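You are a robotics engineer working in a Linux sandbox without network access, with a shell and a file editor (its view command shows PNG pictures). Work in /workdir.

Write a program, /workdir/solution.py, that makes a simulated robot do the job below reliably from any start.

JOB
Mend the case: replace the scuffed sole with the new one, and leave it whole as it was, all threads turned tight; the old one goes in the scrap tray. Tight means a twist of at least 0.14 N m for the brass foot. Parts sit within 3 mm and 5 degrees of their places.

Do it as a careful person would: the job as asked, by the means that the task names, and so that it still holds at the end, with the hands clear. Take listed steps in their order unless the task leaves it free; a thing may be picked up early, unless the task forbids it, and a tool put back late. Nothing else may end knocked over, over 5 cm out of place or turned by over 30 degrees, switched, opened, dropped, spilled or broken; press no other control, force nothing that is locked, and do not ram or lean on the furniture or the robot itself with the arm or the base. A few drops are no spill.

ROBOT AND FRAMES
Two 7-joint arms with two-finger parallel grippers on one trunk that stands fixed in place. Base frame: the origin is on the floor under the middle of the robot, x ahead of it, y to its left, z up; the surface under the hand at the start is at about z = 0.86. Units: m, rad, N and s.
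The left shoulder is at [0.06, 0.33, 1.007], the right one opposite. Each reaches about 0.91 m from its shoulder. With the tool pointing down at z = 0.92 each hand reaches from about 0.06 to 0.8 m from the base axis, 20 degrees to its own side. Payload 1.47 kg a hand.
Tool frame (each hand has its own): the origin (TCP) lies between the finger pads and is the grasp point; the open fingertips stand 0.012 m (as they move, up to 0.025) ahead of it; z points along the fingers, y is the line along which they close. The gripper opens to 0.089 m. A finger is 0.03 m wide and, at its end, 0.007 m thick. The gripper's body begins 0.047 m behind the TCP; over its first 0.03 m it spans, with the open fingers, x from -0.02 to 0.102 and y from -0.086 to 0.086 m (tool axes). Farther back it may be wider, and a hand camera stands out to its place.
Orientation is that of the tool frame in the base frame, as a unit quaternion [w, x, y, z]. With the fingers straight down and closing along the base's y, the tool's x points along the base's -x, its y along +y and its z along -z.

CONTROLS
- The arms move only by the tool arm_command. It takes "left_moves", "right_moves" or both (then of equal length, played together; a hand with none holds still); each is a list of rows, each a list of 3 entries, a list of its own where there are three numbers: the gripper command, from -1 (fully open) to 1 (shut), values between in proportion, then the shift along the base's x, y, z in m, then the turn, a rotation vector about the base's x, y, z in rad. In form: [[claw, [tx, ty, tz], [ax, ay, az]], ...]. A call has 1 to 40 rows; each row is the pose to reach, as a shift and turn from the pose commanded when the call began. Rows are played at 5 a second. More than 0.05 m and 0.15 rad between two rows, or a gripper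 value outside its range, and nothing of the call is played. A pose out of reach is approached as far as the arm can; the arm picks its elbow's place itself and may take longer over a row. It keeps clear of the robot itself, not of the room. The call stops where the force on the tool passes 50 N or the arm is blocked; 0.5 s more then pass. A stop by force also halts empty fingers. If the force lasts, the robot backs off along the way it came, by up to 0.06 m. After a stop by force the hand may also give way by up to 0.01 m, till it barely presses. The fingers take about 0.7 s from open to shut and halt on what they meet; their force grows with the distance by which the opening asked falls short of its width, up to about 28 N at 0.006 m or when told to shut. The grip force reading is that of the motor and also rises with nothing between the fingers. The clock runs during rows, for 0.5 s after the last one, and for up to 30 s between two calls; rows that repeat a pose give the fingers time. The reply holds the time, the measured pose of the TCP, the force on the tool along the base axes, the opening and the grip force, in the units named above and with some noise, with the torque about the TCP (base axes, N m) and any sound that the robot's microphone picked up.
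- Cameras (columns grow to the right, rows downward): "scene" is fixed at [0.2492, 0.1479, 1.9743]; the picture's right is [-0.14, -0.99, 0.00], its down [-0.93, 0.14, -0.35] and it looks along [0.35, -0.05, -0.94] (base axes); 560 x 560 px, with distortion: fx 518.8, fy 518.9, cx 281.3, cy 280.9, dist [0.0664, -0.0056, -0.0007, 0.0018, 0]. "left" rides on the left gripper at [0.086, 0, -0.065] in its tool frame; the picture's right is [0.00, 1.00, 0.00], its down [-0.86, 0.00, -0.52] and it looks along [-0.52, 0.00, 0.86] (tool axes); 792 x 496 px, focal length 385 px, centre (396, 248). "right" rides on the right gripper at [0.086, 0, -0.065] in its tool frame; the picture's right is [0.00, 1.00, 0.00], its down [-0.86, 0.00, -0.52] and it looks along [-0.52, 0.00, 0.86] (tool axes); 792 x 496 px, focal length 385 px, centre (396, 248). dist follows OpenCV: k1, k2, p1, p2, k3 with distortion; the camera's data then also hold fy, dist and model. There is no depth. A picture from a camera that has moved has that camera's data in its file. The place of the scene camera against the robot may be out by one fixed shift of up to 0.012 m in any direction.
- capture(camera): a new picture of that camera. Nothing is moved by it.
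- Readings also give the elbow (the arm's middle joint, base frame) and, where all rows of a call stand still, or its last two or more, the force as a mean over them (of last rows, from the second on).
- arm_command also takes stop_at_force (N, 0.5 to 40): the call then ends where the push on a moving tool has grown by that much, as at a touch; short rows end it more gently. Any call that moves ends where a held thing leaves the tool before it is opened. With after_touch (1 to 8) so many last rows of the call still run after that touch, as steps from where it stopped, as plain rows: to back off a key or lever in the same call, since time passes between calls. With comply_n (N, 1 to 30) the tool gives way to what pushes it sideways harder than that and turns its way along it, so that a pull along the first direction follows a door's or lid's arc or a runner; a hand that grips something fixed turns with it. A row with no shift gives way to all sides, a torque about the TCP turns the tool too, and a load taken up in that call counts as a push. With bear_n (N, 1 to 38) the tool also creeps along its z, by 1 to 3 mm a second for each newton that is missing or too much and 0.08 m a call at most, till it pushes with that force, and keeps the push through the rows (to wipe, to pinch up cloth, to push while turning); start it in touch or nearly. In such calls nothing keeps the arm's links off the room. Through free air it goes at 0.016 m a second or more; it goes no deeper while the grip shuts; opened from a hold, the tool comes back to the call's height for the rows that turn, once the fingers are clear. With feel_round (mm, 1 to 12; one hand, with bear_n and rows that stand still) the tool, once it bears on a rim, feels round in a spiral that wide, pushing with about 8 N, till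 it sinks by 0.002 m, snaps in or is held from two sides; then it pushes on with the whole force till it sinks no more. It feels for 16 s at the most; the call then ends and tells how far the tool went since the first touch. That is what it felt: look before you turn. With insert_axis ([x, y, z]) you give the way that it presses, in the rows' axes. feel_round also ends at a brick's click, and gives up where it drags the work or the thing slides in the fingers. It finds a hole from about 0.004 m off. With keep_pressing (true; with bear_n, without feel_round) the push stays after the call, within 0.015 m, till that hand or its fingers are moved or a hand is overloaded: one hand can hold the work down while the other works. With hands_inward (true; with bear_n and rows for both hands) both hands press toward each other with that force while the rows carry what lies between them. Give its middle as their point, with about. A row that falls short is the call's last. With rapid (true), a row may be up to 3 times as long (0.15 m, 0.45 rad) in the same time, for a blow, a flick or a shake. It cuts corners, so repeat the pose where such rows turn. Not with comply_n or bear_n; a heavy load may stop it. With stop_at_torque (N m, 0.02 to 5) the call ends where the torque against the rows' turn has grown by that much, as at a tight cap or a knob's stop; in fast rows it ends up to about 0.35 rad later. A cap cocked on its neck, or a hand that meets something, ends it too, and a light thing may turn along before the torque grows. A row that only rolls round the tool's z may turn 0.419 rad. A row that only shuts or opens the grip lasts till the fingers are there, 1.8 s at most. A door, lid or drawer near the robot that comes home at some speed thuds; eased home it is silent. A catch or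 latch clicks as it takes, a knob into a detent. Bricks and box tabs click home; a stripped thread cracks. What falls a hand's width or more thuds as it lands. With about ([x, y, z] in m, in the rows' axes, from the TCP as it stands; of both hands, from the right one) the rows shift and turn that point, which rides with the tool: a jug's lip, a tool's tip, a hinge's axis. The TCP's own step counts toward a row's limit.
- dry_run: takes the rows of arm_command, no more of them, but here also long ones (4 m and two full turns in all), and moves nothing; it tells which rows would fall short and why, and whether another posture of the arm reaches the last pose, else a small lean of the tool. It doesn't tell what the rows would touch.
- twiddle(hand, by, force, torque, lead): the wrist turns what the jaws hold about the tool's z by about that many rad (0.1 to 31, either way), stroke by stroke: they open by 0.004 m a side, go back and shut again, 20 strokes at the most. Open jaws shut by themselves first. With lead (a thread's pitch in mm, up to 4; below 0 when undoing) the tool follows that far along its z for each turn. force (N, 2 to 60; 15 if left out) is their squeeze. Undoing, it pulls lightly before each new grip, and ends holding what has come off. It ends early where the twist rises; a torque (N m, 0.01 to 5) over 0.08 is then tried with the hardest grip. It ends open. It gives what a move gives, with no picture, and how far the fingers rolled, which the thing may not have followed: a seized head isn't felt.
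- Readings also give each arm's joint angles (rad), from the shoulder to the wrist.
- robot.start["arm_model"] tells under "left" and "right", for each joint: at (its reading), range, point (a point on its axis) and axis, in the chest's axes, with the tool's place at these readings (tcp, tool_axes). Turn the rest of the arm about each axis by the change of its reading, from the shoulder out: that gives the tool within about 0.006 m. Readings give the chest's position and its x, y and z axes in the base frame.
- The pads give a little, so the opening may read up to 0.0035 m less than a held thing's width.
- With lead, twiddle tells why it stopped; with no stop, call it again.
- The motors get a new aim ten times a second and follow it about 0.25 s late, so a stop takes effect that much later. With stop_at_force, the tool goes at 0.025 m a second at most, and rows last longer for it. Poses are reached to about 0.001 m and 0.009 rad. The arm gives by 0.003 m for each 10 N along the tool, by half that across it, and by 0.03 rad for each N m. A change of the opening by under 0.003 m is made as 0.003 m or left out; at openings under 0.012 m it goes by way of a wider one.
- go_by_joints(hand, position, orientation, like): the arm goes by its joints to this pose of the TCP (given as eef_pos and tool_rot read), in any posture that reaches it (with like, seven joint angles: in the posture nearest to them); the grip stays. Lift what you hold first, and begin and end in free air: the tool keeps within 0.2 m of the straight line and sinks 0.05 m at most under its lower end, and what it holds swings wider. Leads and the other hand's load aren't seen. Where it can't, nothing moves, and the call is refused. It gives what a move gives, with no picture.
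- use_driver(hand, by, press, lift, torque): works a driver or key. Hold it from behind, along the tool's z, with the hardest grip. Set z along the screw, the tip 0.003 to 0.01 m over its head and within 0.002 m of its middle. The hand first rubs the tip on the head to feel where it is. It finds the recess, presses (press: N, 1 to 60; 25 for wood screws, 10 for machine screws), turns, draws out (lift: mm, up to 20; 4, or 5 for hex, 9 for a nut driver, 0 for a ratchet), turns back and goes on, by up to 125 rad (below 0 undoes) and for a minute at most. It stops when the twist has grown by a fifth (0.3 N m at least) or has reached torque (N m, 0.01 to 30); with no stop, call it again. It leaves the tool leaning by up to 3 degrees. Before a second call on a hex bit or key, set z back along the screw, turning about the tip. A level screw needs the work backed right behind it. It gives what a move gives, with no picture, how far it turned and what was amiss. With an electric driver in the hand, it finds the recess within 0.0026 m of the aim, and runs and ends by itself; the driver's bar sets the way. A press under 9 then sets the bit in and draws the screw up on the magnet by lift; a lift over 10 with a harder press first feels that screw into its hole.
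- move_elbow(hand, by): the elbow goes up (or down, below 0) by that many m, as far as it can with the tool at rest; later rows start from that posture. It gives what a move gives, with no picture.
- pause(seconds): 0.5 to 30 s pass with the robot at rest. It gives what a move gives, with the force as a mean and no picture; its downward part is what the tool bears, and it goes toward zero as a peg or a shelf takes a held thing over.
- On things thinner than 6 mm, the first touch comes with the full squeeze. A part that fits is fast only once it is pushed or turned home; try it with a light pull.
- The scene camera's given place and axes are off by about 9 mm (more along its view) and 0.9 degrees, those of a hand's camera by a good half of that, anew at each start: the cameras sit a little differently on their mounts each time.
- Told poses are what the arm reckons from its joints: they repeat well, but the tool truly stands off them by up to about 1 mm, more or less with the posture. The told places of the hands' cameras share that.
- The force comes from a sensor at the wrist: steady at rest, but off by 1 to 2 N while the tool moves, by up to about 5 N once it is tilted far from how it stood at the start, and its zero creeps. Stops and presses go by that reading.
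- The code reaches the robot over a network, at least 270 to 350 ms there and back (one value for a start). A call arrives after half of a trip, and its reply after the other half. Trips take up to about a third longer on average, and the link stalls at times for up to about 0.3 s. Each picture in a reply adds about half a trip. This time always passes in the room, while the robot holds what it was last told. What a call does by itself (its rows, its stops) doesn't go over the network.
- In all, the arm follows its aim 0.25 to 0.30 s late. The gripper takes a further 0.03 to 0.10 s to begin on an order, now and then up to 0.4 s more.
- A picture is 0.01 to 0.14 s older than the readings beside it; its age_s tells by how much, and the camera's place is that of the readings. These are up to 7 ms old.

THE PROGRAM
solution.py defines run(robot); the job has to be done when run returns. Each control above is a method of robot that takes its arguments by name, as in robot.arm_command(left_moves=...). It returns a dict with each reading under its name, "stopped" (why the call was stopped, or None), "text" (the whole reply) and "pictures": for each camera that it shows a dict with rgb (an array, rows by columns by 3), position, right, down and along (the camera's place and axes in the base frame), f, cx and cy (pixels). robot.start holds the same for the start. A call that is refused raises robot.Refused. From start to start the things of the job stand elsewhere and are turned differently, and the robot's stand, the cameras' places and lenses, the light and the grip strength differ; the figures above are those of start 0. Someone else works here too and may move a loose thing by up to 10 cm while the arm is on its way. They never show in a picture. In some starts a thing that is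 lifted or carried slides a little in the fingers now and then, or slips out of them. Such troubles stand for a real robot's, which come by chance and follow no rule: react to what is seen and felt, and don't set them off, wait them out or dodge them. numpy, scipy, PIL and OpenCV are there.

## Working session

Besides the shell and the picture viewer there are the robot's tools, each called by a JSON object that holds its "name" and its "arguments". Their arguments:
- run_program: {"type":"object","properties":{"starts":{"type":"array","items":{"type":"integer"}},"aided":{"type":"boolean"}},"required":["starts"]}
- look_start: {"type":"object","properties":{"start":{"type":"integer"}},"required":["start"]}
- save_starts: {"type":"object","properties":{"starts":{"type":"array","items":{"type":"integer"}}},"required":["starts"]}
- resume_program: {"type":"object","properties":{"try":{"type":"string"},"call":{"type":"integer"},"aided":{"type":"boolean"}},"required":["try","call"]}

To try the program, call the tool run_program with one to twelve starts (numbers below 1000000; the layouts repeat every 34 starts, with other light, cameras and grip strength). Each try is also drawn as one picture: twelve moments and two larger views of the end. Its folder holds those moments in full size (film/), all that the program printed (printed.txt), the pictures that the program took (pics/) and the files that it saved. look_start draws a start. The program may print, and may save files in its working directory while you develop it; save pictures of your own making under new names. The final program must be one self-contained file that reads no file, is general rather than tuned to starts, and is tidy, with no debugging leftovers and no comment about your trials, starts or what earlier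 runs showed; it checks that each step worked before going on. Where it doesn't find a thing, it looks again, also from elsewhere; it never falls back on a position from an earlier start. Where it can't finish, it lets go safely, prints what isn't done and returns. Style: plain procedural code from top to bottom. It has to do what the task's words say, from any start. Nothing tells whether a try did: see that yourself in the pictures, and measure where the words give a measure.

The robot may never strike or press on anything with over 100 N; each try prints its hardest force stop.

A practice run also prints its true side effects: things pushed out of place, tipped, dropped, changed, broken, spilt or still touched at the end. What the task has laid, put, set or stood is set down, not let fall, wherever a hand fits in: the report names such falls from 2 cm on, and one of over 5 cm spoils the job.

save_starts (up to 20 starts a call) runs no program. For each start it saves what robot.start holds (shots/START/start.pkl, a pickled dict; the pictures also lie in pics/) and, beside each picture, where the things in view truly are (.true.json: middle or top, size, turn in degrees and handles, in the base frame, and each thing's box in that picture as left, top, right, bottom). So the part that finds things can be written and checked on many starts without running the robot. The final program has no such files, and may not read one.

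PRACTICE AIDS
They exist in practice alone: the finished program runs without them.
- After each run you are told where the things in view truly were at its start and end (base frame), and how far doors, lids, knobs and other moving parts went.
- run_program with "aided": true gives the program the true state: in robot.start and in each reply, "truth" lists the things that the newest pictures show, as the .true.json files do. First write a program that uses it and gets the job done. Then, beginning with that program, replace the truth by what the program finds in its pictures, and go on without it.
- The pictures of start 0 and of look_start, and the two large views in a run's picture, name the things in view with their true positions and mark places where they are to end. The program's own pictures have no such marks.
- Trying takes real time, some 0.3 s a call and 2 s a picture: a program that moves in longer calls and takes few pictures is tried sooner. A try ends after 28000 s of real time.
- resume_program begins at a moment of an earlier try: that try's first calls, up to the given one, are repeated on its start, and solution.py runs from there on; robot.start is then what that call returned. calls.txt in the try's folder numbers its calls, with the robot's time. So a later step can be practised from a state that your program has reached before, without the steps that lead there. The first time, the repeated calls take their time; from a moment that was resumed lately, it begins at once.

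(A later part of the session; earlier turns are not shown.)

```bash
cd /workdir && cat src/c_move.py && sed -n 1,330p src/d_job.py
```

```text
# ---------------------------------------------------------------- moving
# A hand "faces" the way that its camera stands out; its roll is mid-range facing away from the shoulder.

SHOULDER = {"left": np.array([0.06, 0.33, 1.007]), "right": np.array([0.06, -0.33, 1.007])}
SIDE = {"left": 1, "right": -1}
WRIST_BACK = 0.286
WRIST_REACH = 0.70
OPEN = 0.089
SHUT = 0.0
TRAVEL = TABLE + 0.19


def call(name, **arguments):
    reply = getattr(state["robot"], name)(**arguments)
    if "left_eef_pos" in reply:
        state["reading"] = reply
    if "hand" in arguments:
        state["aim"][arguments["hand"]] = tool(arguments["hand"])
    return reply


def reading(hand, name):
    return np.array(state["reading"][f"{hand}_{name}"])


def tool(hand):
    return reading(hand, "eef_pos"), Rotation.from_quat(np.roll(reading(hand, "tool_rot"), -1)).as_matrix()


def wrist_roll(hand):
    return reading(hand, "joint angles")[6] * SIDE[hand]


def outward(hand, place):
    return heading(place - SHOULDER[hand])


def facing_out(hand, place, facing):
    """Of a direction and its opposite, the one that points more away from the shoulder."""
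    return outward(hand, place) + wrap(facing - outward(hand, place), np.pi)


def tool_axes(facing, lean=(0, 0, 0)):
    return turn(lean) @ about_z(facing) @ DOWN


def facing_and_lean(axes):
    sine = np.cross(-UP, axes[:, 2])
    lean = sine / np.sinc(np.arcsin(np.linalg.norm(sine)) / np.pi)
    return heading((turn(-lean) @ axes)[:, 0]), lean


def within_reach(hand, place, axes):
    """These axes, leant outward as far as the arm needs it to reach the place."""
    across = about_z(outward(hand, place))[:, 1]
    for lean in np.arange(0, 0.7, 0.02):
        leant = turn(-lean * across) @ axes
        if np.linalg.norm(place - WRIST_BACK * leant[:, 2] - SHOULDER[hand]) <= WRIST_REACH:
            break
    return leant


def play(hand, steps, gap=None, **options):
    """Play (shift, turn) rows with one hand, at this opening or at the last one."""
    if gap is not None:
        state["gap"][hand] = gap
    claw = float(np.clip(1 - 2 * state["gap"][hand] / OPEN, -1, 1))
    rows = [[claw, [float(v) for v in offset], [float(v) for v in rotation]] for offset, rotation in steps]
    reply = call("arm_command", **{f"{hand}_moves": rows}, **options)
    # Rows count from the commanded pose, which the readings only scatter round.
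    place, axes = state["aim"][hand][0] + steps[-1][0], turn(steps[-1][1]) @ state["aim"][hand][1]
    off, twist = tool(hand)[0] - place, Rotation.from_matrix(tool(hand)[1] @ axes.T).as_rotvec()
    share = 1 if reply["stopped"] or "bear_n" in options or np.linalg.norm(off) > 0.004 or np.linalg.norm(twist) > 0.04 else 0.2
    state["aim"][hand] = place + share * off, turn(share * twist) @ axes
    return reply


def move(hand, place, axes=None, gap=None, step=0.04, turn_step=0.13, **options):
    """Go straight to a pose, turning the way round that the wrist's roll allows."""
    here, here_axes = state["aim"][hand]
    facing, lean = facing_and_lean(here_axes)
    new_facing, new_lean = facing_and_lean(here_axes if axes is None else axes)
    swing = wrap(new_facing - facing)
    twist = wrist_roll(hand) + wrap(facing - outward(hand, here) - wrist_roll(hand))
    twist += swing - wrap(outward(hand, place) - outward(hand, here))
    swing += wrap(twist) - twist
    count = int(max(np.linalg.norm(place - here) / step, (abs(swing) + np.linalg.norm(new_lean - lean)) / turn_step)) + 1
    steps = []
    for s in np.arange(1, min(count, 39) + 1) / count:
        between = tool_axes(facing + s * swing, lean + s * (new_lean - lean))
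        steps.append((s * (place - here), Rotation.from_matrix(between @ here_axes.T).as_rotvec()))
    reply = play(hand, steps + steps[-1:], gap, **options)
    if count > 39 and not reply["stopped"]:
        return move(hand, place, axes, gap, step, turn_step, **options)
    return reply


def unwind(hand, limit):
    """Bring an arm whose joints have wound up back to its plain posture, well above the table."""
    joints = reading(hand, "joint angles")
    if max(abs(joints[2]), abs(joints[4])) < limit:
        return
    place, axes = tool(hand)
    place = at_height(place, max(place[2], TRAVEL + 0.045))
    axes = within_reach(hand, place, axes)
    move(hand, place, axes)
    twist = wrap(facing_and_lean(axes)[0] - outward(hand, place))
    with suppress(state["robot"].Refused):
        call("go_by_joints", hand=hand, position=place.tolist(),
             orientation=np.roll(Rotation.from_matrix(axes).as_quat(), 1).tolist(),
             like=[-SIDE[hand] * float(outward(hand, place)), 0, 0, 1.5, 0, 1.5, SIDE[hand] * float(twist)])


def fly(hand, place, axes, gap=None):
    """Move through free air, leaning where the place is far; briskly with an empty hand."""
    loaded = holds(hand)
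    pace = {} if loaded else {"step": 0.08, "turn_step": 0.33, "rapid": True}
    for _ in range(3):
        move(hand, place, within_reach(hand, place, axes), gap, **pace)
        if np.linalg.norm(tool(hand)[0] - place) < 0.008 or holds(hand) != loaded:
            return
        unwind(hand, 0.5)
    raise Stuck(f"the {hand} hand did not get to {np.round(place, 2)}")


def travel(hand, place, axes, gap=SHUT):
    """Go to a place over the top of everything on the table.

    With a load, stop where it is lost; tells whether it is still held."""
    here, here_axes = tool(hand)
    route = [(at_height(here, TRAVEL), here_axes)] * bool(here[2] < TRAVEL - 0.015)
    route += [(at_height(place, TRAVEL), axes)] * bool(place[2] < TRAVEL) + [(place, axes)]
    for leg, pose in enumerate(route):
        if gap == SHUT and not holds(hand):
            break
        if leg:
            unwind(hand, 2.0 if gap == SHUT else 1.0)
        fly(hand, *pose, gap)
    return holds(hand)


def shift(hand, by, gap=None, step=0.02, **options):
    count = int(np.linalg.norm(by) / step) + 1
    return play(hand, [(by * min(row / count, 1), (0, 0, 0)) for row in range(1, count + 2)], gap, **options)


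def set_gap(hand, gap):
    shift(hand, np.zeros(3), gap)


def lower(hand, z, force=4.0, beyond=0.008, way=-UP):
    """Go down till the tool touches, as it should at height z; returns how much higher that was."""
    start = tool(hand)[0][2]
    heights = [*np.arange(start, z + 0.005, -0.005)[1:], *np.arange(min(start, z + 0.005), z - beyond, -0.0015)[1:]]
    if heights:
        reply = play(hand, [(way / way[2] * (height - start), (0, 0, 0)) for height in heights[:40]], stop_at_force=force)
        if len(heights) > 40 and not reply["stopped"]:
            return lower(hand, z, force, beyond, way)
    return tool(hand)[0][2] - z


def roll(hand, angle, rise=0.0, gap=None, **options):
    """Roll the tool about its own axis, anticlockwise from above, starting gently."""
    axis = -state["aim"][hand][1][:, 2]
    done = np.cumsum(np.minimum(0.1 * np.arange(1, 41), 0.41))
    shares = [*(done[done < abs(angle)] / abs(angle)), 1]
    return play(hand, [(axis * rise * share, axis * angle * share) for share in shares], gap, **options)


def holds(hand):
    return state["gap"][hand] == SHUT and 0.011 < reading(hand, "finger_gap") < 0.03


def look(hand):
    picture = call("capture", camera=hand)["pictures"][hand]
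    return make_view(picture, state["correction"][hand], state["gain"][hand], tool(hand), reading(hand, "finger_gap"))


# ---------------------------------------------------------------- knowing where things are

LOOKOUTS = [("left", (0.24, 0.30, 1.26), np.pi + 0.3), ("right", (0.24, -0.10, 1.26), np.pi),
            ("right", (0.48, -0.12, 1.20), np.pi), ("left", (0.50, 0.36, 1.21), np.pi + 0.3),
            ("right", (0.62, -0.20, 1.25), 0.2), ("left", (0.62, 0.15, 1.25), -0.3), ("left", (0.62, 0.45, 1.25), 0.2)]
NEAR_TABLE = plane_grid(np.array([0.36, 0.1, TABLE]), (0.08, 0.35), 0.01).reshape(-1, 3)
REST = {"left": np.array([0.30, 0.48, 1.17]), "right": np.array([0.30, -0.48, 1.17])}


def rest(hand):
    travel(hand, REST[hand], tool_axes(outward(hand, REST[hand])), OPEN)


def survey():
    """Find the case, the new sole and the tray, and map the bare table."""
    wanted = {"case": (RIM_EDGES, SOLE_TOP, is_rim), "new sole": (SOLE, BOARD_TOP, is_loose_sole),
              "tray": (TRAY, TABLE, is_tray)}
    found = {name: (None, 0) for name in wanted}
    views = []
    for hand, place, facing in LOOKOUTS:
        if len(views) >= 4:
            if all(score > 0.6 for _, score in found.values()):
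                break
            rest("left" if hand == "right" else "right")
        fly(hand, np.array(place), tool_axes(facing), OPEN)
        if len(views) < 2:
            state["gain"][hand] = WOOD / colour_at(look(hand), NEAR_TABLE)
        views.append(look(hand))
        for name, (shape, z, accept) in wanted.items():
            found[name] = max(found[name], locate(views[-1], shape, np.array([0.58, 0.12, z]), 0.55, accept), key=score_of)
    for name, (pose, _) in found.items():
        if pose is None:
            raise Stuck(f"the {name} was not found")
        state[name] = pose
    note("survey", [(n, np.round(p[0], 3), round(np.degrees(yaw_of(p))), round(s, 2)) for n, (p, s) in found.items()])
    state["case"] = level(state["case"], CASE_TOP)
    case = box(state["case"], (-0.115, 0.115), (-0.085, 0.085), (-0.1, 0.025))
    state["bare"] = bare_table([hiding(view, [case]) for view in views]) | footprint(state["case"], CASE_HALF + 0.028)
    state["bare"] &= 1 - footprint(state["new sole"], HALF + 0.01)
    rest("right")


def find(hand, name, shape, heights, accept, askew=False):
    """Look closely at a thing, where it was last seen or else from all round there; returns the picture."""
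    last = state[name]
    guess = at_height(last[0], heights[0]), last[1]
    above, start = at_height(last[0], TRAVEL + 0.06), outward(hand, last[0])
    lookouts = [(above + out * about_z(start + a)[:, 0], start + a)
                for out, a in ((0, 0), (0.12, 1.5), (0.12, -1.5), (0.12, 0), (0.1, 2.9))]
    for _ in range(12):
        if guess is not None:
            place = at_height(guess[0], max(guess[0][2] + 0.125, TRAVEL))
            facing = heading(guess[1][:, 2]) if tilt_of(guess) > 0.5 else facing_out(hand, place, yaw_of(guess) + np.pi / 2)
        elif lookouts:
            place, facing = lookouts.pop(0)
        else:
            break
        with suppress(Stuck):
            travel(hand, place, tool_axes(facing), OPEN)
        view = look(hand)
        found = None, 0
        for z in heights:
            if found[1] < 0.75:
                found = max(found, locate(view, shape, at_height(place, z), 0.13 if guess else 0.25, accept), key=score_of)
        if askew and found[1] < 0.85:
            leaning = best_fit(view, shape, askew_guesses(view, place, 0.35), ASKEW, accept)
            found = leaning if leaning[1] > max(found[1], 0.6) else found
        pose = found[0]
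        note("find", name, pose and (np.round(pose[0] * 1000, 1), round(np.degrees(yaw_of(pose)), 2), round(np.degrees(tilt_of(pose)))), round(found[1], 2))
        again = pose and guess and apart(pose[0], guess[0]) < 0.03 and abs(wrap(yaw_of(pose) - yaw_of(guess), np.pi)) < 0.3
        if again and found[1] > 0.5:
            state[name] = pose[0], pose[1] @ about_z(np.pi * (pose[1][:, 0] @ last[1][:, 0] < 0))
            return view
        guess = None if again else pose
    raise Stuck(f"the {name} was not found")


def find_plate(hand, name, heights):
    """Find the rim or a sole, level or askew, without taking the other sole or the case for it."""
    edges, shape, looks_right = (RIM_EDGES, RIM, is_rim) if name == "rim" else (SOLE_EDGES, SOLE, is_sole)
    twin = state.get({"old sole": "new sole", "new sole": "old sole"}.get(name))

    def accept(view, pose):
        in_case = distance_to(state["case"], CASE_HALF - 0.02, pose[0]) == 0 and pose[0][2] < CASE_TOP - 0.008
        return not in_case and (twin is None or apart(pose[0], twin[0]) > 0.03) and looks_right(view, pose)

    find(hand, name, edges if over_case(state[name][0]) else shape, heights, accept, askew=True)


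def case_cover():
    """The shape by which the case is known at this stage, its height, and the test for it."""
    return {"rim": (RIM_EDGES, SOLE_TOP, is_rim), "sole": (SOLE_EDGES, CASE_TOP, is_sole),
            "nothing": (PANEL, CASE_TOP, is_panel)}[state["cover"]]


def find_case():
    shape, z, accept = case_cover()
    view = find("left", "case", shape, [z], accept)
    state["case"] = level(fit(view, shape, level(state["case"], z))[0], CASE_TOP)
    note("case", np.round(state["case"][0] * 1000, 1), round(np.degrees(yaw_of(state["case"])), 2))
    return view


def stud(number, z):
    return at_height(state["case"][0] + state["case"][1] @ STUDS[number], z)


def over_case(place):
    return place[2] > CASE_TOP - 0.02


def knobs():
    """The tops of the soles' knobs."""
    soles = [state[name] for name in ("new sole", "old sole") if name in state]
    return [place + 0.026 * axes[:, 2] for place, axes in soles + [state["case"]]]


def is_knob(view, spot):
    sole = locate(view, SOLE, at_height(spot, BOARD_TOP), 0.024, is_sole)[0]
    return sole is not None and apart(sole[0], spot) < 0.019


def loose_feet(view):
    """Where this picture shows feet that are not accounted for, on the case or round it."""
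    post = ((-0.012, 0.012), (-0.012, 0.012), (-0.021, 0.001))
    known = knobs()[-1:] + [foot + UP * 0.018 for foot in state["feet"] + state["no foot"]]
    known += [stud(number, RIM_TOP + 0.018) for number in state["capped"]]
    view = hiding(view, [box((top, np.eye(3)), *post) for top in known])
    high = brass_spots(view, at_height(state["case"][0], RIM_TOP + 0.005), HALF + 0.008, yaw_of(state["case"]))
    view = hiding(view, [box(state["case"], (-0.114, 0.114), (-0.072, 0.072), (-0.1, 0.012))])
    low = brass_spots(view, at_height(view["tool"][0], TABLE + 0.01), (0.28, 0.28))
    low = [at_height(spot, TABLE) for spot in low if 0.12 < apart(spot, SHOULDER["left"]) < 0.8]
    return [at_height(spot, SOLE_TOP) for spot in high] + [spot for spot in low if not is_knob(view, spot)]


def find_foot():
    """Find the first of the loose feet from straight above, where it was last seen or else further round."""
    def two_views(spot):
        near_case = distance_to(state["case"], CASE_HALF, spot) < 0.1
        facing = heading(spot - centre) if near_case else outward("left", spot)
        return [(at_height(spot, TRAVEL), facing + angle) for angle in (0, 1.3)]

    last = state["feet"].pop(0)
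    centre, yaw = at_height(state["case"][0], TRAVEL + 0.05), yaw_of(state["case"])
    round_case = [(centre + 0.12 * about_z(yaw + a)[:, 0], yaw + a) for a in np.arange(4) * np.pi / 2]
    wider = [(np.array([x, y, centre[2]]), 0) for x in (0.36, 0.6) for y in (-0.1, 0.22, 0.54)]
    lookouts = two_views(last) + [at for ats in (round_case, wider) for at in sorted(ats, key=lambda at: apart(at[0], last))]
    noticed = []
    while lookouts:
        place, facing = lookouts.pop(0)
        travel("left", place, tool_axes(facing), 0.06)
        spots = sorted(loose_feet(look("left")), key=lambda spot: apart(spot, place))
        note("foot seen", *[np.round(spot * 1000, 1) for spot in spots])
        if spots and apart(spots[0], place) < 0.03:
            return spots[0]
        spots = [spot for spot in spots if all(apart(spot, other) > 0.02 for other in noticed)]
        noticed += spots
        lookouts = [at for spot in spots for at in two_views(spot)] + lookouts
    raise Stuck("a foot was not found")


def calibrate(hand, sole, lowest):
    """Learn how a hand's camera sits on its mount, from views all round the old sole; tells whether they agree."""
    views = []
    for above, angle, aside in ((0, 0, 0), (0.03, -0.75, -0.03), (0.03, -2.2, 0.03), (0.095, -2.2, 0),
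                                (0.03, 2.2, -0.03), (0.03, 0.75, 0.03)):
        axes = tool_axes(outward(hand, sole[0]) + angle)
        fly(hand, sole[0] + UP * (lowest + above) + aside * axes[:, 1], axes, OPEN)
        views.append(look(hand))
    correction = scuff_correction(views, sole)
    note("correction", correction)
    if correction is not None:
        state["correction"][hand] = correction
    return correction is not None


# ---------------------------------------------------------------- room on the table

def distance_to(pose, half, points):
    """How far points lie outside an upright box, seen from above."""
    local = abs((points - pose[0]) @ level(pose, 0)[1])[..., :2]
    return np.linalg.norm(np.maximum(local - half, 0), axis=-1)


def footprint(pose, half):
    return (distance_to(pose, half, MAP) == 0).astype(np.uint8)


def free_table():
    free = state["bare"].copy()
    taken = [(state["tray"], TRAY_HALF + 0.005)] + state["unfit"]
    taken += [(state[name], HALF + 0.01) for name in ("new sole", "old sole", "rim") if name in state]
    taken += [((foot, np.eye(3)), np.full(2, 0.015)) for foot in state["feet"]]
    for pose, half in taken:
        free &= 1 - footprint(pose, half)
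    return free


def free_spot(half, off_case, near, hands=("left",), reserved=()):
    """The middle of a free rectangle of the table in easy reach, as near to a point as may be."""
    free = free_table() & (distance_to(state["case"], CASE_HALF, MAP) > 0.035)
    for pose, size in reserved:
        free &= 1 - footprint(pose, size)
    cost = np.linalg.norm((MAP - near)[..., :2], axis=-1)
    for hand in hands:
        reach = np.linalg.norm((MAP - SHOULDER[hand])[..., :2], axis=-1)
        cost += 10 * np.maximum(reach - 0.56, 0) + 10 * np.maximum(0.24 - reach, 0)
    cost += 10 * np.maximum(off_case - distance_to(state["case"], CASE_HALF, MAP), 0)
    best = np.full(cost.shape, np.inf)
    for margin, price in ((0.008, 0.3), (0.018, 0.12), (0.03, 0)):
        columns, rows = 2 * np.ceil((np.array(half) + margin) / CELL).astype(int) + 1
        fits = cv2.erode(free, np.ones((rows, columns), np.uint8), borderValue=0) > 0
        best[fits] = cost[fits] + price
    if best.min() > 1.8:
        raise Stuck("there is no room left on the table")
    return MAP[np.unravel_index(best.argmin(), best.shape)]


def plate_spot(name):
    """Where to lay the rim or a sole, long side across; the old sole passes from hand to hand there."""
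    sole = free_spot(HALF[::-1], 0.12, np.array([0.3, -0.05, 0]), ("left", "right")), about_z(np.pi / 2)
    if name != "rim":
        return sole
    return free_spot(HALF[::-1], 0.12, state["case"][0], reserved=[(sole, HALF)]), about_z(np.pi / 2)


def foot_spot(half, off_case=0.155):
    """Where to put a foot; a parked one stays clear of the places for the plates."""
    parking = half < 0.03 and "old sole" not in state
    reserved = [(plate_spot(name), HALF + 0.03) for name in ("old sole", "rim")] if parking else []
    return free_spot((half, half), off_case, state["case"][0], reserved=reserved)


def working_place():
    """Where the case has to stand for all its feet to be in reach of the upright left hand."""
    place, axes = state["case"]
    blocked = MAP[free_table() == 0]
    blocked = blocked[distance_to(state["case"], CASE_HALF, blocked) < 0.25]
    margin = min(0.014, distance_to(state["case"], CASE_HALF, blocked).min(initial=1))
    best = np.inf, place
    for direction in np.radians(np.arange(90, 271, 7.5)):
        for way in np.arange(0, 0.2, 0.01):
            trial = place + about_z(direction)[:, 0] * way
            if distance_to((trial, axes), CASE_HALF, blocked).min(initial=1) < margin:
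                break
            reach = max(apart(trial + axes @ corner, SHOULDER["left"]) for corner in STUDS)
            cost = way + 0.08 * (way > 0) + 4 * max(reach - 0.615, 0)
            if cost < best[0]:
                best = cost, trial
    return best[1]


ORIGIN = np.zeros(3), np.eye(3)
BODY = np.r_[patch(ORIGIN, np.linspace(-0.02, 0.105, 9), np.linspace(-0.086, 0.086, 11), -0.047),
             box(ORIGIN, np.linspace(-0.042, 0.12, 9), np.linspace(-0.07, 0.07, 8), (-0.08, -0.11, -0.15, -0.2))]
FINGERS = np.r_[box(ORIGIN, (-0.015, 0, 0.015), (-0.029, -0.02, 0.02, 0.029), (0.022, 0.01)),
                box(ORIGIN, (-0.015, 0, 0.015), (-0.04, -0.02, 0.02, 0.04), (0, -0.02))]
FACINGS = np.arange(16) * np.pi / 8


def obstacles():
    """Upright boxes that stand in a hand's way: pose, half sizes and top."""
    def frame(pose, outer, inner, top):
        middle, width = (outer + inner) / 2, (outer - inner) / 2
        return [((pose[0] + pose[1][:, k] * middle[k] * side, pose[1]), np.where(np.arange(2) == k, width, outer), top)
                for k in (0, 1) for side in (-1, 1)]

    posts = [(top, 0.011) for top in knobs() + [foot + UP * 0.016 for foot in state["feet"]]]
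    posts += [(stud(n, RIM_TOP + 0.016), 0.011) if n in state["capped"] else (stud(n, STUD_TOP), 0.003) for n in range(4)]
    return ([(state["case"], CASE_HALF + 0.002, CASE_TOP - 0.005)] + frame(state["case"], HALF, WINDOW, RIM_TOP)
            + frame(state["tray"], TRAY_HALF, TRAY_HALF - 0.006, TABLE + 0.03)
            + [((top, np.eye(3)), half, top[2]) for top, half in posts])


def room(pose, points):
    """How near these points of a hand come to anything in the way; below 0 they are inside it."""
    points = pose[0] + points @ pose[1].T
    return min(np.c_[abs((points - at[0]) @ level(at, 0)[1])[:, :2] - half, points[:, 2] - top].max(1).min()
               for at, half, top in obstacles())


def awkwardness(hand, pose, fingers=False):
    """How badly a pose suits the arm, and how near it brings the hand to other things."""
    twist = abs(wrap(facing_and_lean(pose[1])[0] - outward(hand, pose[0])))
    reach = apart(pose[0], SHOULDER[hand])
    wrist = np.linalg.norm(pose[0] - WRIST_BACK * pose[1][:, 2] - SHOULDER[hand])
    return (100 * max(0.025 - room(pose, BODY), 0) + (300 * max(0.01 - room(pose, FINGERS), 0) if fingers else 0)
            + 0.3 * twist + 5 * max(twist - 2.4, 0) + 3 * reach + 20 * max(0.2 - reach, 0)
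            + 40 * max(0.33 - wrist, 0) + 60 * max(wrist - WRIST_REACH, 0))


def handiest(hand, poses, fingers=False):
    return min(poses, key=lambda pose: awkwardness(hand, pose, fingers))


# ---------------------------------------------------------------- picking up and putting down

def backed_off(pose, by):
    return pose[0] - by * pose[1][:, 2], pose[1]


def grasp(hand, pose, ease=0.002):
    """From just behind a pose, go along the fingers till their tips touch, ease off and shut."""
    ahead = pose[1][:, 2]
    move(hand, *backed_off(pose, min(tool(hand)[0][2] - pose[0][2], 0.035) / -ahead[2]), step=0.01)
    short = lower(hand, pose[0][2] - 0.003, beyond=0.012, way=ahead)
    if short > 0.017:
        shift(hand, -0.03 * ahead)
        return False
    shift(hand, UP * ease if short > -0.01 else short * ahead)
    set_gap(hand, SHUT)
    return holds(hand)


def let_go(hand):
    set_gap(hand, 0.036)
    shift(hand, -0.04 * tool(hand)[1][:, 2])


def lift(hand, height=0.035):
    """Lift what is held, stopping if it catches; tells whether it came along."""
    for _ in range(3):
        start = tool(hand)[0][2]
        reply = shift(hand, UP * height, step=0.003, stop_at_force=9)
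        height -= tool(hand)[0][2] - start
        if not holds(hand) or not reply["stopped"] or height < 0.002:
            break
    return holds(hand) and height < 0.005
```

```bash
cd /workdir && sed -n 331,660p src/d_job.py
```

```text
def pick_plate(hand, name, shape, accept, grips, gap):
    """Pick up the rim or a sole by the handiest of its grips, after a last look from close by."""
    for _ in range(3):
        grip = handiest(hand, grips(state[name]))
        travel(hand, grip[0] + UP * 0.05, grip[1], gap)
        view = look(hand)
        slack = ASKEW if tilt_of(state[name]) > 0.1 else LOOSE
        pose, on_edge, _ = max((fit(view, shape, state[name], slack, (*wide, 16, 12, 8, 6, 4, 3, 2, 2))
                                for wide in ((), (30, 22), (50, 40, 30, 22))), key=score_of)
        note("close", name, np.round(pose[0] * 1000, 1), round(np.degrees(yaw_of(pose)), 2), round(np.degrees(tilt_of(pose))), round(on_edge, 2))
        if on_edge < 0.5 or not accept(view, pose):
            return False
        state[name] = pose
        closer = min(grips(pose), key=lambda other: np.linalg.norm(other[0] - grip[0]) + abs(other[1] - grip[1]).sum())
        if apart(closer[0], grip[0]) < 0.015:
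            break
    if grasp(hand, closer) and reading(hand, "finger_gap") < GRIP_WIDTH + 0.004:
        state["grip"] = compose(inverse(tool(hand)), pose)
        if lift(hand):
            place, axes = tool(hand)
            return tilt_of(pose) < 0.1 or carry_plate(hand, name, at_height(place, TRAVEL + 0.1), axes)
    if holds(hand):
        lower(hand, closer[0][2])
    let_go(hand)
    return False


def square_axes(pose, across):
    """The most upright hands that close along one of a plate's axes; over a steep plate, only that facing downhill."""
    y = pose[1][:, across]
    z = (y * y[2] - UP) / np.sqrt(1 - y[2] ** 2)
    choices = [np.c_[side * np.cross(y, z), side * y, z] for side in (-1, 1)]
    return [axes for axes in choices if axes[:, 0] @ pose[1][:, 2] > -0.3]


def tips_at(pose, point, axes):
    """The hand's pose with these axes whose fingertips reach down to a point of a plate."""
    cosine = min(-axes[:, 2] @ pose[1][:, 2], 1)
    height = 0.01 * cosine + 0.015 * np.sqrt(1 - cosine ** 2)
    return pose[0] + pose[1] @ (point + UP * height) - 0.014 * axes[:, 2], axes


def knob_grips(hand, pose, goal=None):
    """Grips on a sole's knob: square to the sole, or leaning outward for a far place."""
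    far = pose if goal is None else goal
    leaning = within_reach(hand, far[0] + UP * 0.075, tool_axes(outward(hand, far[0])))
    if np.linalg.norm(facing_and_lean(leaning)[1]) < 0.01 or tilt_of(pose) > 0.45:
        choices = square_axes(pose, int(abs(pose[1][2, 0]) > max(0.15, abs(pose[1][2, 1]))))
    else:
        choices = [about_z(yaw_of(pose) - yaw_of(far) + way) @ leaning for way in ([0] if goal is None else [0, np.pi])]
    return [tips_at(pose, UP * 0.0095, axes) for axes in choices]


def pick_sole(hand, name, goal=None):
    shape = SOLE_EDGES if over_case(state[name][0]) else SOLE
    return pick_plate(hand, name, shape, is_sole, lambda pose: knob_grips(hand, pose, goal), 0.042)


def rim_grips(pose):
    """Grips on a long bar, a little toward the camera's end, so that the corner holes stay in sight.

    A rim that stands steeply on a long bar is taken by a short one."""
    if abs(pose[1][2, 1]) > max(0.33, abs(pose[1][2, 0])):
        return [tips_at(pose, [0.0955 * side, 0, 0.003], axes) for axes in square_axes(pose, 0) for side in (-1, 1)]
    return [tips_at(pose, [0.018 * np.sign(axes[:, 0] @ pose[1][:, 0]), BAR * side, 0.003], axes)
            for axes in square_axes(pose, 1) for side in (-1, 1)]


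def pick_rim():
    return pick_plate("left", "rim", RIM_EDGES, is_rim, rim_grips, 0.036)


def in_hand(view, shape):
    """Measure anew how the held plate sits in the fingers; returns its pose, or None if it is unclear."""
    expected = compose(view["tool"], state["grip"])
    best = None, 0
    for angle in (0, 0.1, -0.1, 0.25, -0.25):
        for tilt in (0, 0.1, -0.1):
            if best[1] < 0.8:
                pivot = view["tool"][0] + 0.015 * view["tool"][1][:, 2]
                change = turn(view["tool"][1] @ [0, tilt, angle])
                start = pivot + change @ (expected[0] - pivot), change @ expected[1]
                pose, on_edge, _ = fit(view, shape, start, IN_HAND, (30, 22, 16, 10, 6, 4, 3, 2, 2))
                best = max(best, (pose, on_edge), key=score_of)
    change = compose(inverse(expected), best[0] or expected)
    note("in hand", np.round(change[0] * 1000, 2), np.round(np.degrees(Rotation.from_matrix(change[1]).as_rotvec()), 2), round(best[1], 2))
    if best[1] < 0.55:
        return None
    state["grip"] = compose(inverse(view["tool"]), best[0])
    return best[0]


def hand_for(hand, pose, ways=(0, np.pi)):
    """The hand's pose that brings the held plate to this one, in the handiest of these ways round."""
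    return handiest(hand, [compose((pose[0], pose[1] @ about_z(way)), inverse(state["grip"])) for way in ways])


def carry_plate(hand, name, place, axes):
    """Carry the held plate, and keep track of where it is if it slips."""
    held = travel(hand, place, axes)
    state[name] = compose(tool(hand), state["grip"])
    return held


def put_down(hand, name, shape, goal):
    """Carry the held plate to a level pose and let go of it there, if it touches at the right height."""
    place, axes = hand_for(hand, goal)
    if not carry_plate(hand, name, place + UP * 0.06, axes):
        return False
    in_hand(look(hand), shape)
    place, axes = hand_for(hand, goal)
    move(hand, place + UP * 0.045, axes)
    if not holds(hand):
        return False
    if abs(lower(hand, place[2], beyond=0.016)) > 0.012:
        shift(hand, UP * 0.04)
        return False
    state[name] = level(compose(tool(hand), state["grip"]), goal[0][2])
    placed = holds(hand)
    let_go(hand)
    return placed


def aslant_spot(hand, name):
    """Where a plate that sits aslant in the fingers can be laid flat with the arm at ease."""
    hands = {hand, "right"} if name == "old sole" else {hand}
    spots = []
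    for near in plane_grid(np.array([0.45, 0.2, TABLE]), (0.15, 0.3), 0.15).reshape(-1, 3):
        for half, yaw in ((HALF, 0), (HALF[::-1], np.pi / 2)):
            with suppress(Stuck):
                spots.append((free_spot(half, 0.12, near, hands), about_z(yaw)))
    return min(spots or [plate_spot(name)], key=lambda spot: awkwardness(hand, hand_for(hand, spot)))


def lay_aside(hand, name, shape):
    """Put the held plate on a free part of the table."""
    for _ in range(3):
        state.pop(name, None)
        spot = plate_spot(name) if state["grip"][1][2, 2] < -0.87 else aslant_spot(hand, name)
        if put_down(hand, name, shape, spot):
            return True
        if not holds(hand):
            return False
        state["unfit"].append((spot, HALF))
    raise Stuck(f"the {name} could not be put down")


def fit_over_studs(name, shape, pieces, seat, ways):
    """Thread the held plate over the four studs, down to its seat, and let go of it."""
    cover, z, _ = case_cover()
    place, axes = hand_for("left", level(state["case"], STUD_TOP + 0.06), ways)
    if not carry_plate("left", name, place - 0.015 * axes[:, 0], axes):
        return
    view = look("left")
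    held = in_hand(view, shape)
    if held is None:
        return
    view = hiding(view, [box(held, *piece) for piece in pieces])
    pose, on_edge, in_sight = fit(view, cover, level(state["case"], z), (0.002, 0.002, 1e-5, 1e-4, 1e-4, 0.02), (6, 4, 3, 2, 2))
    note("case under", np.round((pose[0] - state["case"][0]) * 1000, 2), round(np.degrees(yaw_of(pose) - yaw_of(state["case"])), 2), round(on_edge, 2), round(in_sight, 2))
    if on_edge < 0.45 or apart(pose[0], state["case"][0]) > 0.003:
        return
    for x, y in ((0, 0), (0.8, 0), (-0.8, 0), (0, 0.8), (0, -0.8), (1, 1), (-1, -1), (1, -1), (-1, 1)):
        goal = compose(level(state["case"], STUD_TOP + 0.003), (np.array([x, y, 0]) / 1000, np.eye(3)))
        place, axes = hand_for("left", goal, ways)
        move("left", place + UP * 0.004, axes, step=0.02)
        if not holds("left") or in_hand(look("left"), shape) is None:
            return
        place, axes = hand_for("left", goal, ways)
        move("left", place, axes)
        short = lower("left", place[2] - (STUD_TOP + 0.003 - seat), force=7, beyond=0.003)
        note("short", short)
        state[name] = compose(tool("left"), state["grip"])
        if short < 0.003:
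            return let_go("left")
        shift("left", UP * (place[2] - tool("left")[0][2]), step=0.005)


# ---------------------------------------------------------------- loose feet

FOOT_GRIP = 0.0275
LYING = 0.0175  # an opening under this holds a foot end to end


def foot_grip(place, facing, lean=0.0, ahead=0.0):
    """The pose whose fingertips stand round a foot; lean raises the camera's side, and the foot lies ahead to that side."""
    axes = tool_axes(facing, -lean * about_z(facing)[:, 1])
    height = FOOT_GRIP + 0.025 * (np.cos(lean) - 1) + 0.015 * abs(np.sin(lean))
    return at_height(place - axes @ [ahead, 0, 0.019], place[2] + height), axes


def failed_grips(place):
    return [facing for spot, facing in state["missed"] if apart(spot, place) < 0.008]


def missed(place):
    """Let go after a grip that failed; a place where that goes on happening holds no foot."""
    let_go("left")
    state["feet"].insert(0, place)
    state["missed"].append((place, yaw_of(tool("left"))))
    if len(failed_grips(place)) >= 4:
        state["no foot"].append(place)


def set_foot_down(pose):
    """Lower the held foot from over a pose till it touches, and let go; tells whether it came down there."""
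    if holds("left") and abs(lower("left", pose[0][2], beyond=0.016)) > 0.012 and holds("left"):
        shift("left", UP * 0.04)
        state["unfit"].append(((pose[0], np.eye(3)), np.full(2, 0.03)))
        return False
    placed = holds("left")
    place, axes = tool("left")
    state["feet"].insert(0, at_height(place + 0.019 * axes[:, 2], TABLE))
    let_go("left")
    return placed


def move_foot(half):
    """Put the held foot on a free part of the table, with this much room round it."""
    for _ in range(3):
        spot = foot_spot(half)
        axes = tool("left")[1]
        lean = np.arcsin(axes[2, 0])
        place, axes = handiest("left", [foot_grip(spot, a, lean) for a in FACINGS])
        travel("left", place + UP * 0.04, axes)
        placed = set_foot_down((place, axes))
        if not holds("left"):
            return placed
    raise Stuck("a foot could not be put down")


def fetch_foot(place):
    """Bring a foot out of a cramped place to an open one."""
    facings = [a for a in FACINGS if all(abs(wrap(a - b, np.pi)) > 0.2 for b in failed_grips(place))]
    grips = [foot_grip(place, a, lean, ahead) for a in facings for lean in (0, -0.2, -0.38) for ahead in (0, -0.007)]
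    grips = [(at, within_reach("left", at, axes) if axes[2, 0] > -0.1 else axes) for at, axes in grips]
    grip = handiest("left", grips, fingers=True)
    note("fetch", np.round(np.degrees(facing_and_lean(grip[1])[0])), np.round(grip[1][2, 0], 2), round(room(grip, BODY), 3), round(room(grip, FINGERS), 3))
    travel("left", *backed_off(grip, max(0.04, SOLE_TOP - grip[0][2])), 0.04)
    out = UP if over_case(place) else -grip[1][:, 2]
    if not grasp("left", grip, ease=0.001):
        missed(place)
    elif shift("left", 0.04 * out, step=0.004, stop_at_force=4.5)["stopped"] and holds("left"):
        move("left", grip[0], grip[1], step=0.005, stop_at_force=4.5)
        missed(place)
    else:
        move_foot(0.05)
    if distance_to(state["case"], CASE_HALF, place) < 0.06:
        find_case()


def square_up():
    """Grip the foot from side after side, till it is centred and held across its round side.

    Returns its width crosswise to that, which tells whether it stands or lies, or None."""
    width, angle = reading("left", "finger_gap"), np.pi / 2
    for count in range(14):
        set_gap("left", 0.038)
        roll("left", angle - np.pi * (wrist_roll("left") + angle > 1.6))
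        set_gap("left", SHUT)
        if not holds("left"):
            break
        before, width = width, reading("left", "finger_gap")
        note("widths", before, width)
        standing = abs(width - before) < 0.001 and width > LYING
        square = angle > 1 and width < GRIP_WIDTH + 0.0008 and (standing or before < LYING < width)
        if square and count:
            return before
        angle = np.pi / 2 if square or angle < 1 or width < LYING else np.pi / 6
    return None


def tip_foot():
    """Give the held foot a quarter turn, end over end, at an open place of the table."""
    spot = foot_spot(0.05, 0.2)
    facing = min(FACINGS, key=lambda a: sum(awkwardness("left", foot_grip(spot, a, lean)) for lean in (-0.35, 0.96)))
    place, axes = foot_grip(spot, facing + np.pi * (np.cos(yaw_of(tool("left")) - facing) < 0))
    shift("left", UP * 0.03)
    if apart(place, tool("left")[0]) > 0.03:
        travel("left", place + UP * 0.03, axes)
    else:
        move("left", place + UP * 0.03, axes)
    if not set_foot_down((place, axes)):
        return
    grip = foot_grip(state["feet"].pop(0), facing, -0.35, -0.003)
    fly("left", *backed_off(grip, 0.04), 0.045)
    if grasp("left", grip, ease=0.001):
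        shift("left", UP * 0.02)
        grip = foot_grip(spot, facing, 0.96)
        move("left", grip[0] + UP * 0.02, grip[1])
    set_foot_down(grip)


def pick_foot():
    """Pick up the first of the loose feet, upright and centred in the fingers, however it lies."""
    for _ in range(12):
        place = find_foot()
        nearest = min(range(4), key=lambda number: apart(place, stud(number, 0)))
        if over_case(place) and apart(place, stud(nearest, 0)) < 0.007 and not failed_grips(place):
            if unscrew(nearest, turned=17.0):
                move_foot(0.02)
            else:
                find_case()
                missed(place)
            continue
        grips = [foot_grip(place, a) for a in FACINGS]
        if over_case(place) or apart(place, SHOULDER["left"]) > 0.62 or min(room(grip, np.r_[BODY, FINGERS]) for grip in grips) < 0.005:
            fetch_foot(place)
            continue
        grip = handiest("left", grips)
        travel("left", *backed_off(grip, 0.045), 0.044)
        view = look("left")
        spot = min(loose_feet(view), key=lambda other: apart(other, place), default=place)
        (found, _), on_edge, _ = fit(view, FOOT, (spot, np.eye(3)), (0.003, 0.003, 1e-5, 1e-4, 1e-4, 1e-4))
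        note("foot", np.round(found * 1000, 1), np.round((found - spot) * 1000, 1), round(on_edge, 2))
        upside_down = bore_shows(view, found)
        width = square_up() if apart(spot, place) < 0.015 and grasp("left", (found + UP * FOOT_GRIP, grip[1])) else None
        if width is None:
            missed(spot)
        elif tool("left")[0][2] > TABLE + FOOT_GRIP + 0.0015:
            move_foot(0.05)
        elif upside_down or width < LYING:
            tip_foot()
        elif lift("left", 0.02):
            return
        else:
            set_foot_down(grip)
    raise Stuck("a foot could not be picked up")
```

```bash
cd /workdir && sed -n 661,970p src/d_job.py; cat src/dbg.py
```

```text
def park_foot():
    """Stand the held foot on the table, last in the row of loose feet; find it again if it slips."""
    for _ in range(6):
        if move_foot(0.02):
            state["feet"].append(state["feet"].pop(0))
            return
        pick_foot()
    raise Stuck("a foot could not be put down")


# ---------------------------------------------------------------- the threads

FOOT_GAP = 0.033
ROLL_LIMIT = 2.75


def stroke(way):
    """Wind back with open fingers, grip the foot, and turn it till the wrist's end or a rise of the twist.

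    Returns how far it was turned, and whether the twist stopped it."""
    if abs(way * ROLL_LIMIT + wrist_roll("left")) > 0.3:
        set_gap("left", FOOT_GAP)
        roll("left", -way * ROLL_LIMIT - wrist_roll("left"))
    set_gap("left", SHUT)
    start = yaw_of(tool("left"))
    angle = way * ROLL_LIMIT - wrist_roll("left")
    reply = roll("left", angle, PITCH * angle / (2 * np.pi), stop_at_torque=0.12)
    return (way * (yaw_of(tool("left")) - start) + 0.2) % (2 * np.pi) - 0.2, reply["stopped"]


def twiddle(by, force, torque):
    set_gap("left", FOOT_GAP)
    return call("twiddle", hand="left", by=by, force=force, torque=torque, lead=1000 * PITCH * np.sign(by))


def stud_by_rim(view, number):
    """Where the rim's edges put this stud, or None if that is not where it was last seen."""
    pose, on_edge, in_sight = fit(view, RIM_EDGES, level(state["case"], SOLE_TOP), (0.001, 0.001, 1e-5, 1e-4, 1e-4, 0.01), (8, 6, 4, 3, 2))
    place = at_height(pose[0] + pose[1] @ STUDS[number], CASE_TOP)
    note("over stud", np.round((place - stud(number, 0))[:2] * 1000, 2), round(on_edge, 2), round(in_sight, 2))
    return place if on_edge > 0.45 and apart(place, stud(number, 0)) < 0.004 else None


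def unscrew(number, turned=0.0):
    """Turn a foot off its stud and lift it clear; tells whether it is off, in the hand or not."""
    place = stud(number, RIM_TOP + FOOT_GRIP)
    axes = tool_axes(outward("left", place))
    travel("left", place + UP * 0.03, axes, FOOT_GAP)
    if stud_by_rim(look("left"), number) is None:
        return False
    move("left", place + UP * 0.019, axes)
    if lower("left", place[2], beyond=0.001) > 0.005:
        shift("left", UP * 0.03)
        return False
    unloaded = reading("left", "ft_force")[2]
    set_gap("left", SHUT)
    stopped = turned == 0
    for _ in range(12):
        if not holds("left"):
            return True
        if stopped:
            twiddle(-1.0, 45, 0.35)
            turned += 0.8
        angle, stopped = stroke(1)
        turned += angle
        note("turned", turned)
        if turned > 21 and not stopped:
            for pulls in range(1, 4):
                shift("left", UP * 0.001)
                if unloaded - reading("left", "ft_force")[2] > 3:
                    break
            else:
                if lift("left", 0.025) or not holds("left"):
                    return True
                break
            shift("left", -UP * 0.001 * pulls)
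    let_go("left")
    return False


def start_foot(number):
    """Set the held foot on a stud, down to where its thread begins."""
    hover = stud(number, STUD_TOP + FOOT_GRIP + 0.021)
    sightings = []
    for angle in (-np.pi / 2, np.pi / 2):
        axes = tool_axes(outward("left", hover) + angle)
        if sightings:
            move("left", hover, axes)
        if not (holds("left") if sightings else travel("left", hover, axes)):
            return False
        view = look("left")
        view = hiding(view, [box(view["tool"], (-0.012, 0.012), (-0.012, 0.012), (0.009, 0.028))])
        place = stud_by_rim(view, number)
        if place is None:
            return False
        sightings.append(stud_near(view, place))
    centre = np.mean(sightings, axis=0)
    thread = STUD_TOP - 0.0056 + FOOT_GRIP
    for radius, angle in [(0, 0)] + [(0.001, a * np.pi / 2) for a in (0, 2, 1, 3)] + [(0.002, a * np.pi / 3) for a in range(6)]:
        move("left", at_height(centre, thread + 0.008) + radius * about_z(angle)[:, 0], axes, step=0.01)
        short = lower("left", thread, force=6, beyond=0.003)
        note("short", short, np.round((tool("left")[0] - centre)[:2] * 1000, 2))
        if short < 0.0022 or not holds("left"):
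            return holds("left")
        shift("left", UP * 0.004)
    return False


def tighten():
    """Run the foot under the hand down its thread and turn it tight; tells whether that worked."""
    turned = 0.0
    for _ in range(8):
        angle, stopped = stroke(-1)
        turned += angle
        note("turned", turned)
        if not holds("left") or stopped and turned > 12:
            break
    tight = holds("left") and turned > 12 and any("rose to the torque" in str(twiddle(6, 30, 0.2)["stopped"]) for _ in range(3))
    let_go("left")
    return tight


# ---------------------------------------------------------------- the steps of the job

def slide_case(goal=None):
    """Draw the case over the table by its knob, to a place or else to where it can be worked on."""
    for _ in range(5):
        find_case()
        way = at_height((working_place() if goal is None else goal) - state["case"][0], 0)
        if np.linalg.norm(way) < 0.02:
            return
        place, axes = handiest("left", knob_grips("left", state["case"]))
        travel("left", place + UP * 0.04, axes, 0.045)
        if grasp("left", (place, axes)):
            shift("left", way, step=0.006, stop_at_force=15)
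            state["case"] = state["case"][0] + at_height(tool("left")[0] - place, 0), state["case"][1]
        let_go("left")
    raise Stuck("the case did not slide")


def get_ready():
    """Find the parts, bring the case within reach, and learn how the left camera sits."""
    survey()
    find_case()
    state["home"] = state["case"][0]
    for _ in range(3):
        slide_case()
        if calibrate("left", state["case"], 0.06):
            return
    raise Stuck("the hand camera's views of the case do not agree")


def take_foot_off(number):
    for _ in range(5):
        slide_case()
        if unscrew(number):
            state["capped"].discard(number)
            return park_foot()
    raise Stuck("a foot did not come off")


def take_rim_off():
    find_case()
    state["rim"] = level(state["case"], SOLE_TOP)
    for _ in range(6):
        if pick_rim() and lay_aside("left", "rim", RIM):
            state["cover"] = "sole"
            return
        find_plate("left", "rim", [SOLE_TOP, STUD_TOP, TABLE])
    raise Stuck("the rim did not come off")


def take_old_sole_off():
    find_case()
    state["old sole"] = state["case"]
    for _ in range(6):
        if pick_sole("left", "old sole") and lay_aside("left", "old sole", SOLE):
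            state["cover"] = "nothing"
            return
        find_plate("left", "old sole", [CASE_TOP, STUD_TOP, TABLE])
    raise Stuck("the old sole did not come off")


def scrap_old_sole():
    rest("left")
    find_plate("right", "old sole", [TABLE])
    calibrate("right", level(state["old sole"], TABLE), 0.095)
    placed = False
    for _ in range(9):
        find("right", "tray", TRAY, [TABLE], is_tray)
        find_plate("right", "old sole", [TABLE])
        corners = patch(state["old sole"], (-0.099, 0.099), (-0.057, 0.057), 0)
        if placed and distance_to(state["tray"], TRAY_HALF - 0.003, corners).max() == 0:
            return rest("right")
        goal = level(state["tray"], TRAY_FLOOR) if lies_flat("old sole") else None
        placed = pick_sole("right", "old sole", goal) and goal and put_down("right", "old sole", SOLE, goal)
        if holds("right"):
            lay_aside("right", "old sole", SOLE)
    raise Stuck("the old sole is not in the tray")


def lies_flat(name):
    """Whether a plate was last seen lying flat at the table's level."""
    return not over_case(state[name][0]) and tilt_of(state[name]) < 0.1


def seated(name, seat):
    """Whether a plate was last seen lying flat at its seat, square on the case."""
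    corners = patch(state[name], (-0.1, 0.1), (-0.06, 0.06), 0)
    note("seated", np.round((corners[:, 2] - seat) * 1000, 1), np.round(distance_to(state["case"], np.array([0.1, 0.06]), corners) * 1000, 1))
    return abs(corners[:, 2] - seat).max() < 0.006 and distance_to(state["case"], np.array([0.1, 0.06]), corners).max() < 0.006


def put_new_sole_on():
    for _ in range(10):
        find_plate("left", "new sole", [BOARD_TOP, CASE_TOP, STUD_TOP])
        if seated("new sole", CASE_TOP):
            state["case"], state["cover"] = level(state.pop("new sole"), CASE_TOP, state["case"]), "sole"
            return
        flat = lies_flat("new sole")
        if flat:
            find_case()
        if pick_sole("left", "new sole") and flat and state["grip"][1][2, 2] < -0.97 and abs(state["grip"][1][0, 0]) < 0.3:
            fit_over_studs("new sole", SOLE, [((-0.105, 0.105), (-0.062, 0.062), (0, 0.005))], CASE_TOP, (0, np.pi))
        if holds("left"):
            lay_aside("left", "new sole", SOLE)
    raise Stuck("the new sole did not go on")


def put_rim_on():
    bars = [((-0.105, 0.105), (0.036 * side, 0.062 * side), (0, 0.007)) for side in (-1, 1)]
    bars += [((0.086 * side, 0.105 * side), (-0.062, 0.062), (0, 0.007)) for side in (-1, 1)]
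    for attempt in range(10):
        find_plate("left", "rim", [TABLE, SOLE_TOP, STUD_TOP])
        if seated("rim", SOLE_TOP):
            state["case"], state["cover"] = level(state.pop("rim"), CASE_TOP, state["case"]), "rim"
            return
        flat = lies_flat("rim")
        if flat:
            slide_case()
        if pick_rim() and flat:
            fit_over_studs("rim", RIM, bars, SOLE_TOP, (0,) if attempt < 3 else (0, np.pi))
        if holds("left"):
            lay_aside("left", "rim", RIM)
    raise Stuck("the rim did not go on")


def screw_foot_on(number):
    for _ in range(6):
        slide_case()
        pick_foot()
        if not start_foot(number):
            shift("left", UP * 0.02)
            move_foot(0.02)
        elif tighten():
            state["capped"].add(number)
            return
        else:
            take_foot_off(number)
    raise Stuck("a foot did not go on")


def give_up():
    """Set down whatever is held, and clear the hands."""
    for hand in SHOULDER:
        with suppress(Stuck, state["robot"].Refused):
            if holds(hand):
                lower(hand, TABLE + FOOT_GRIP)
                let_go(hand)
            rest(hand)


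def run(robot):
    state.clear()
    state.update({"robot": robot, "reading": robot.start, "cover": "rim", "capped": {0, 1, 2, 3},
                  "feet": [], "missed": [], "no foot": [], "unfit": []})
    state["aim"] = {hand: tool(hand) for hand in SHOULDER}
    state["gap"] = {hand: OPEN for hand in SHOULDER}
    state["gain"] = {hand: np.ones(3) for hand in SHOULDER}
    state["correction"] = {hand: np.zeros(6) for hand in SHOULDER}
    to_do = ["take the feet off", "take the rim off", "take the old sole off", "put the old sole in the tray",
             "put the new sole on", "put the rim on", "screw the feet tight", "put the case back in its place"]
    try:
        get_ready()
        for number in range(4):
            take_foot_off(number)
        to_do.pop(0)
        take_rim_off()
        to_do.pop(0)
        take_old_sole_off()
        to_do.pop(0)
        scrap_old_sole()
        to_do.pop(0)
        put_new_sole_on()
        to_do.pop(0)
        put_rim_on()
        to_do.pop(0)
        for number in range(4):
            screw_foot_on(number)
        to_do.pop(0)
        slide_case(state["home"])
        rest("left")
        print("Done: the new sole is on, the feet are tight, and the old sole is in the tray.")
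    except (Stuck, robot.Refused) as trouble:
        print(f"Stopped: {trouble}. Not done: {', '.join(to_do)}.")
        give_up()


# ---- practice only
import pickle as _pk, time as _tm
_log = open("log.txt", "w", buffering=1)
_n = [0]
def note(*a):
    print("    ", *a, file=_log)
_call = call
def call(name, **k):
    t = _tm.time()
    r = _call(name, **k)
    _n[0] += 1
    if "truth" in r: state["truth"] = r["truth"]
    if name != "capture" and "left_eef_pos" in r:
        h = k.get("hand") or ("left" if "left_moves" in k else "right" if "right_moves" in k else "left")
        p, R = tool(h); f, l = facing_and_lean(R)
        rows = k.get(h + "_moves")
        txt = "|".join(x for x in r["text"].split("\n") if x and not x.startswith(("left_", "right_", "chest", "clock", "stopped", "truth", "left joints", "right joints")))
        print("#%d t=%.1f %s %s %s%s -> p=%s f=%.2f l=%.2f F=%s T=%s gap=%.4f gf=%.0f j=%s %s %s" % (_n[0], r["clock"], h[0], name if not rows else "%dr" % len(rows),
              "" if not rows else "[%.2f %s %s]" % (rows[-1][0], np.round(np.array(rows[-1][1]) * 1000, 1), ' '.join('%.1f' % x for x in np.degrees(rows[-1][2]))),
              {a[-6:]: b for a, b in k.items() if "moves" not in a and a not in ("hand", "rapid", "position", "orientation", "like")} or "", np.round(p * 1000, 1), np.degrees(f), np.degrees(np.linalg.norm(l)),
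              r[h + "_ft_force"], r[h + "_torque"], r[h + "_finger_gap"], r[h + "_grasp_force"], ",".join("%.1f" % x for x in r[h + "_joint angles"]), r["stopped"] or "", txt[:300]), file=_log)
    return r
_look = look
def look(hand):
    import sys
    v = _look(hand)
    who = "<".join(sys._getframe(i).f_code.co_name for i in (1, 2, 3))
    _pk.dump({"hand": hand, "tool": v["tool"], "gap": float(reading(hand, "finger_gap")), "fix": state["correction"][hand], "case": state.get("case"), "grip": state.get("grip"), "who": who,
              "truth": state.get("truth"), "state": {a: b for a, b in state.items() if a not in ("robot", "reading", "truth", "bare")}}, open("v%03d.pk" % _n[0], "wb"))
    if "bare" in state and "bare saved" not in globals(): globals()["bare saved"] = _pk.dump(state["bare"], open("bare.pk", "wb"))
    print("#%d look %s %s" % (_n[0], hand, who), file=_log)
    return v

def _wrap(name):
    f = globals()[name]
    def g(*a, **k):
        print(">>", name, file=_log)
        r = f(*a, **k)
        if state.get("truth") is not None:
            print("<<", name, r if isinstance(r, (bool, np.bool_)) else "", "; ".join("%s %s %s/%s" % (x["name"].split()[-1] if "sole" not in x["name"] else x["name"][:3], " ".join("%d" % round(1000 * v) for v in x["centre"]), int(x["yaw"]), x.get("tilt")) for x in state["truth"] if "centre" in x and not x["name"].startswith("repair")), file=_log)
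        return r
    globals()[name] = g
for _f in "slide_case unscrew park_foot pick_rim pick_sole put_down fit_over_studs pick_foot start_foot tighten calibrate fetch_foot tip_foot".split():
    if _f in globals(): _wrap(_f)


_run0 = run
def run(robot):
    import traceback
    try:
        _run0(robot)
    except Exception as e:
        traceback.print_exc(file=_log); print("CRASH", repr(e)[:100], traceback.extract_tb(e.__traceback__)[-1][1:3])
```

```bash
cd /workdir && grep -v '^#[0-9]* t=' runs/024_start18/log.txt | cut -c1-150 | head -90
```

```text
>> pick_foot
#2 look left look<find_foot<pick_foot
     foot seen [513.6 181.5 965. ]
>> unscrew
#5 look left look<unscrew<g
     over stud [0.16 0.65] 0.88 0.65
     turned 17.10817853429041
     turned 18.022332289265048
     turned 18.94664059207255
     turned 19.860980873672414
     turned 20.767162960518135
     turned 21.681497560120192
     turned 22.6078212746471
     turned 23.524149355189305
     turned 24.432307561259044
     turned 30.72856172407022
<< unscrew True case 511 90 920 -120/0; new 668 374 882 -46/0; rim 515 88 968 -120/0; foot 514 183 1011 102/0; foot 433 40 980 -120/0; foot 596 136 98
#79 look left look<find_foot<pick_foot
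     foot seen [381.5 451.7 860. ]
#82 look left look<pick_foot<g
     foot [380.4 450.5 860. ] [-2.5 -2.1  0. ] 1.0
     bore 0.25
     widths 0.0216 0.0216
     widths 0.0216 0.0216
<< pick_foot  case 511 90 920 -120/0; new 668 374 882 -46/0; rim 515 88 968 -120/0; foot 380 451 888 -17/0; foot 433 40 980 -120/0; foot 596 136 980 -
>> park_foot
<< park_foot  case 511 90 920 -120/0; new 668 374 882 -46/0; rim 515 88 968 -120/0; foot 380 450 868 -18/0; foot 433 40 980 -120/0; foot 596 136 980 -
```

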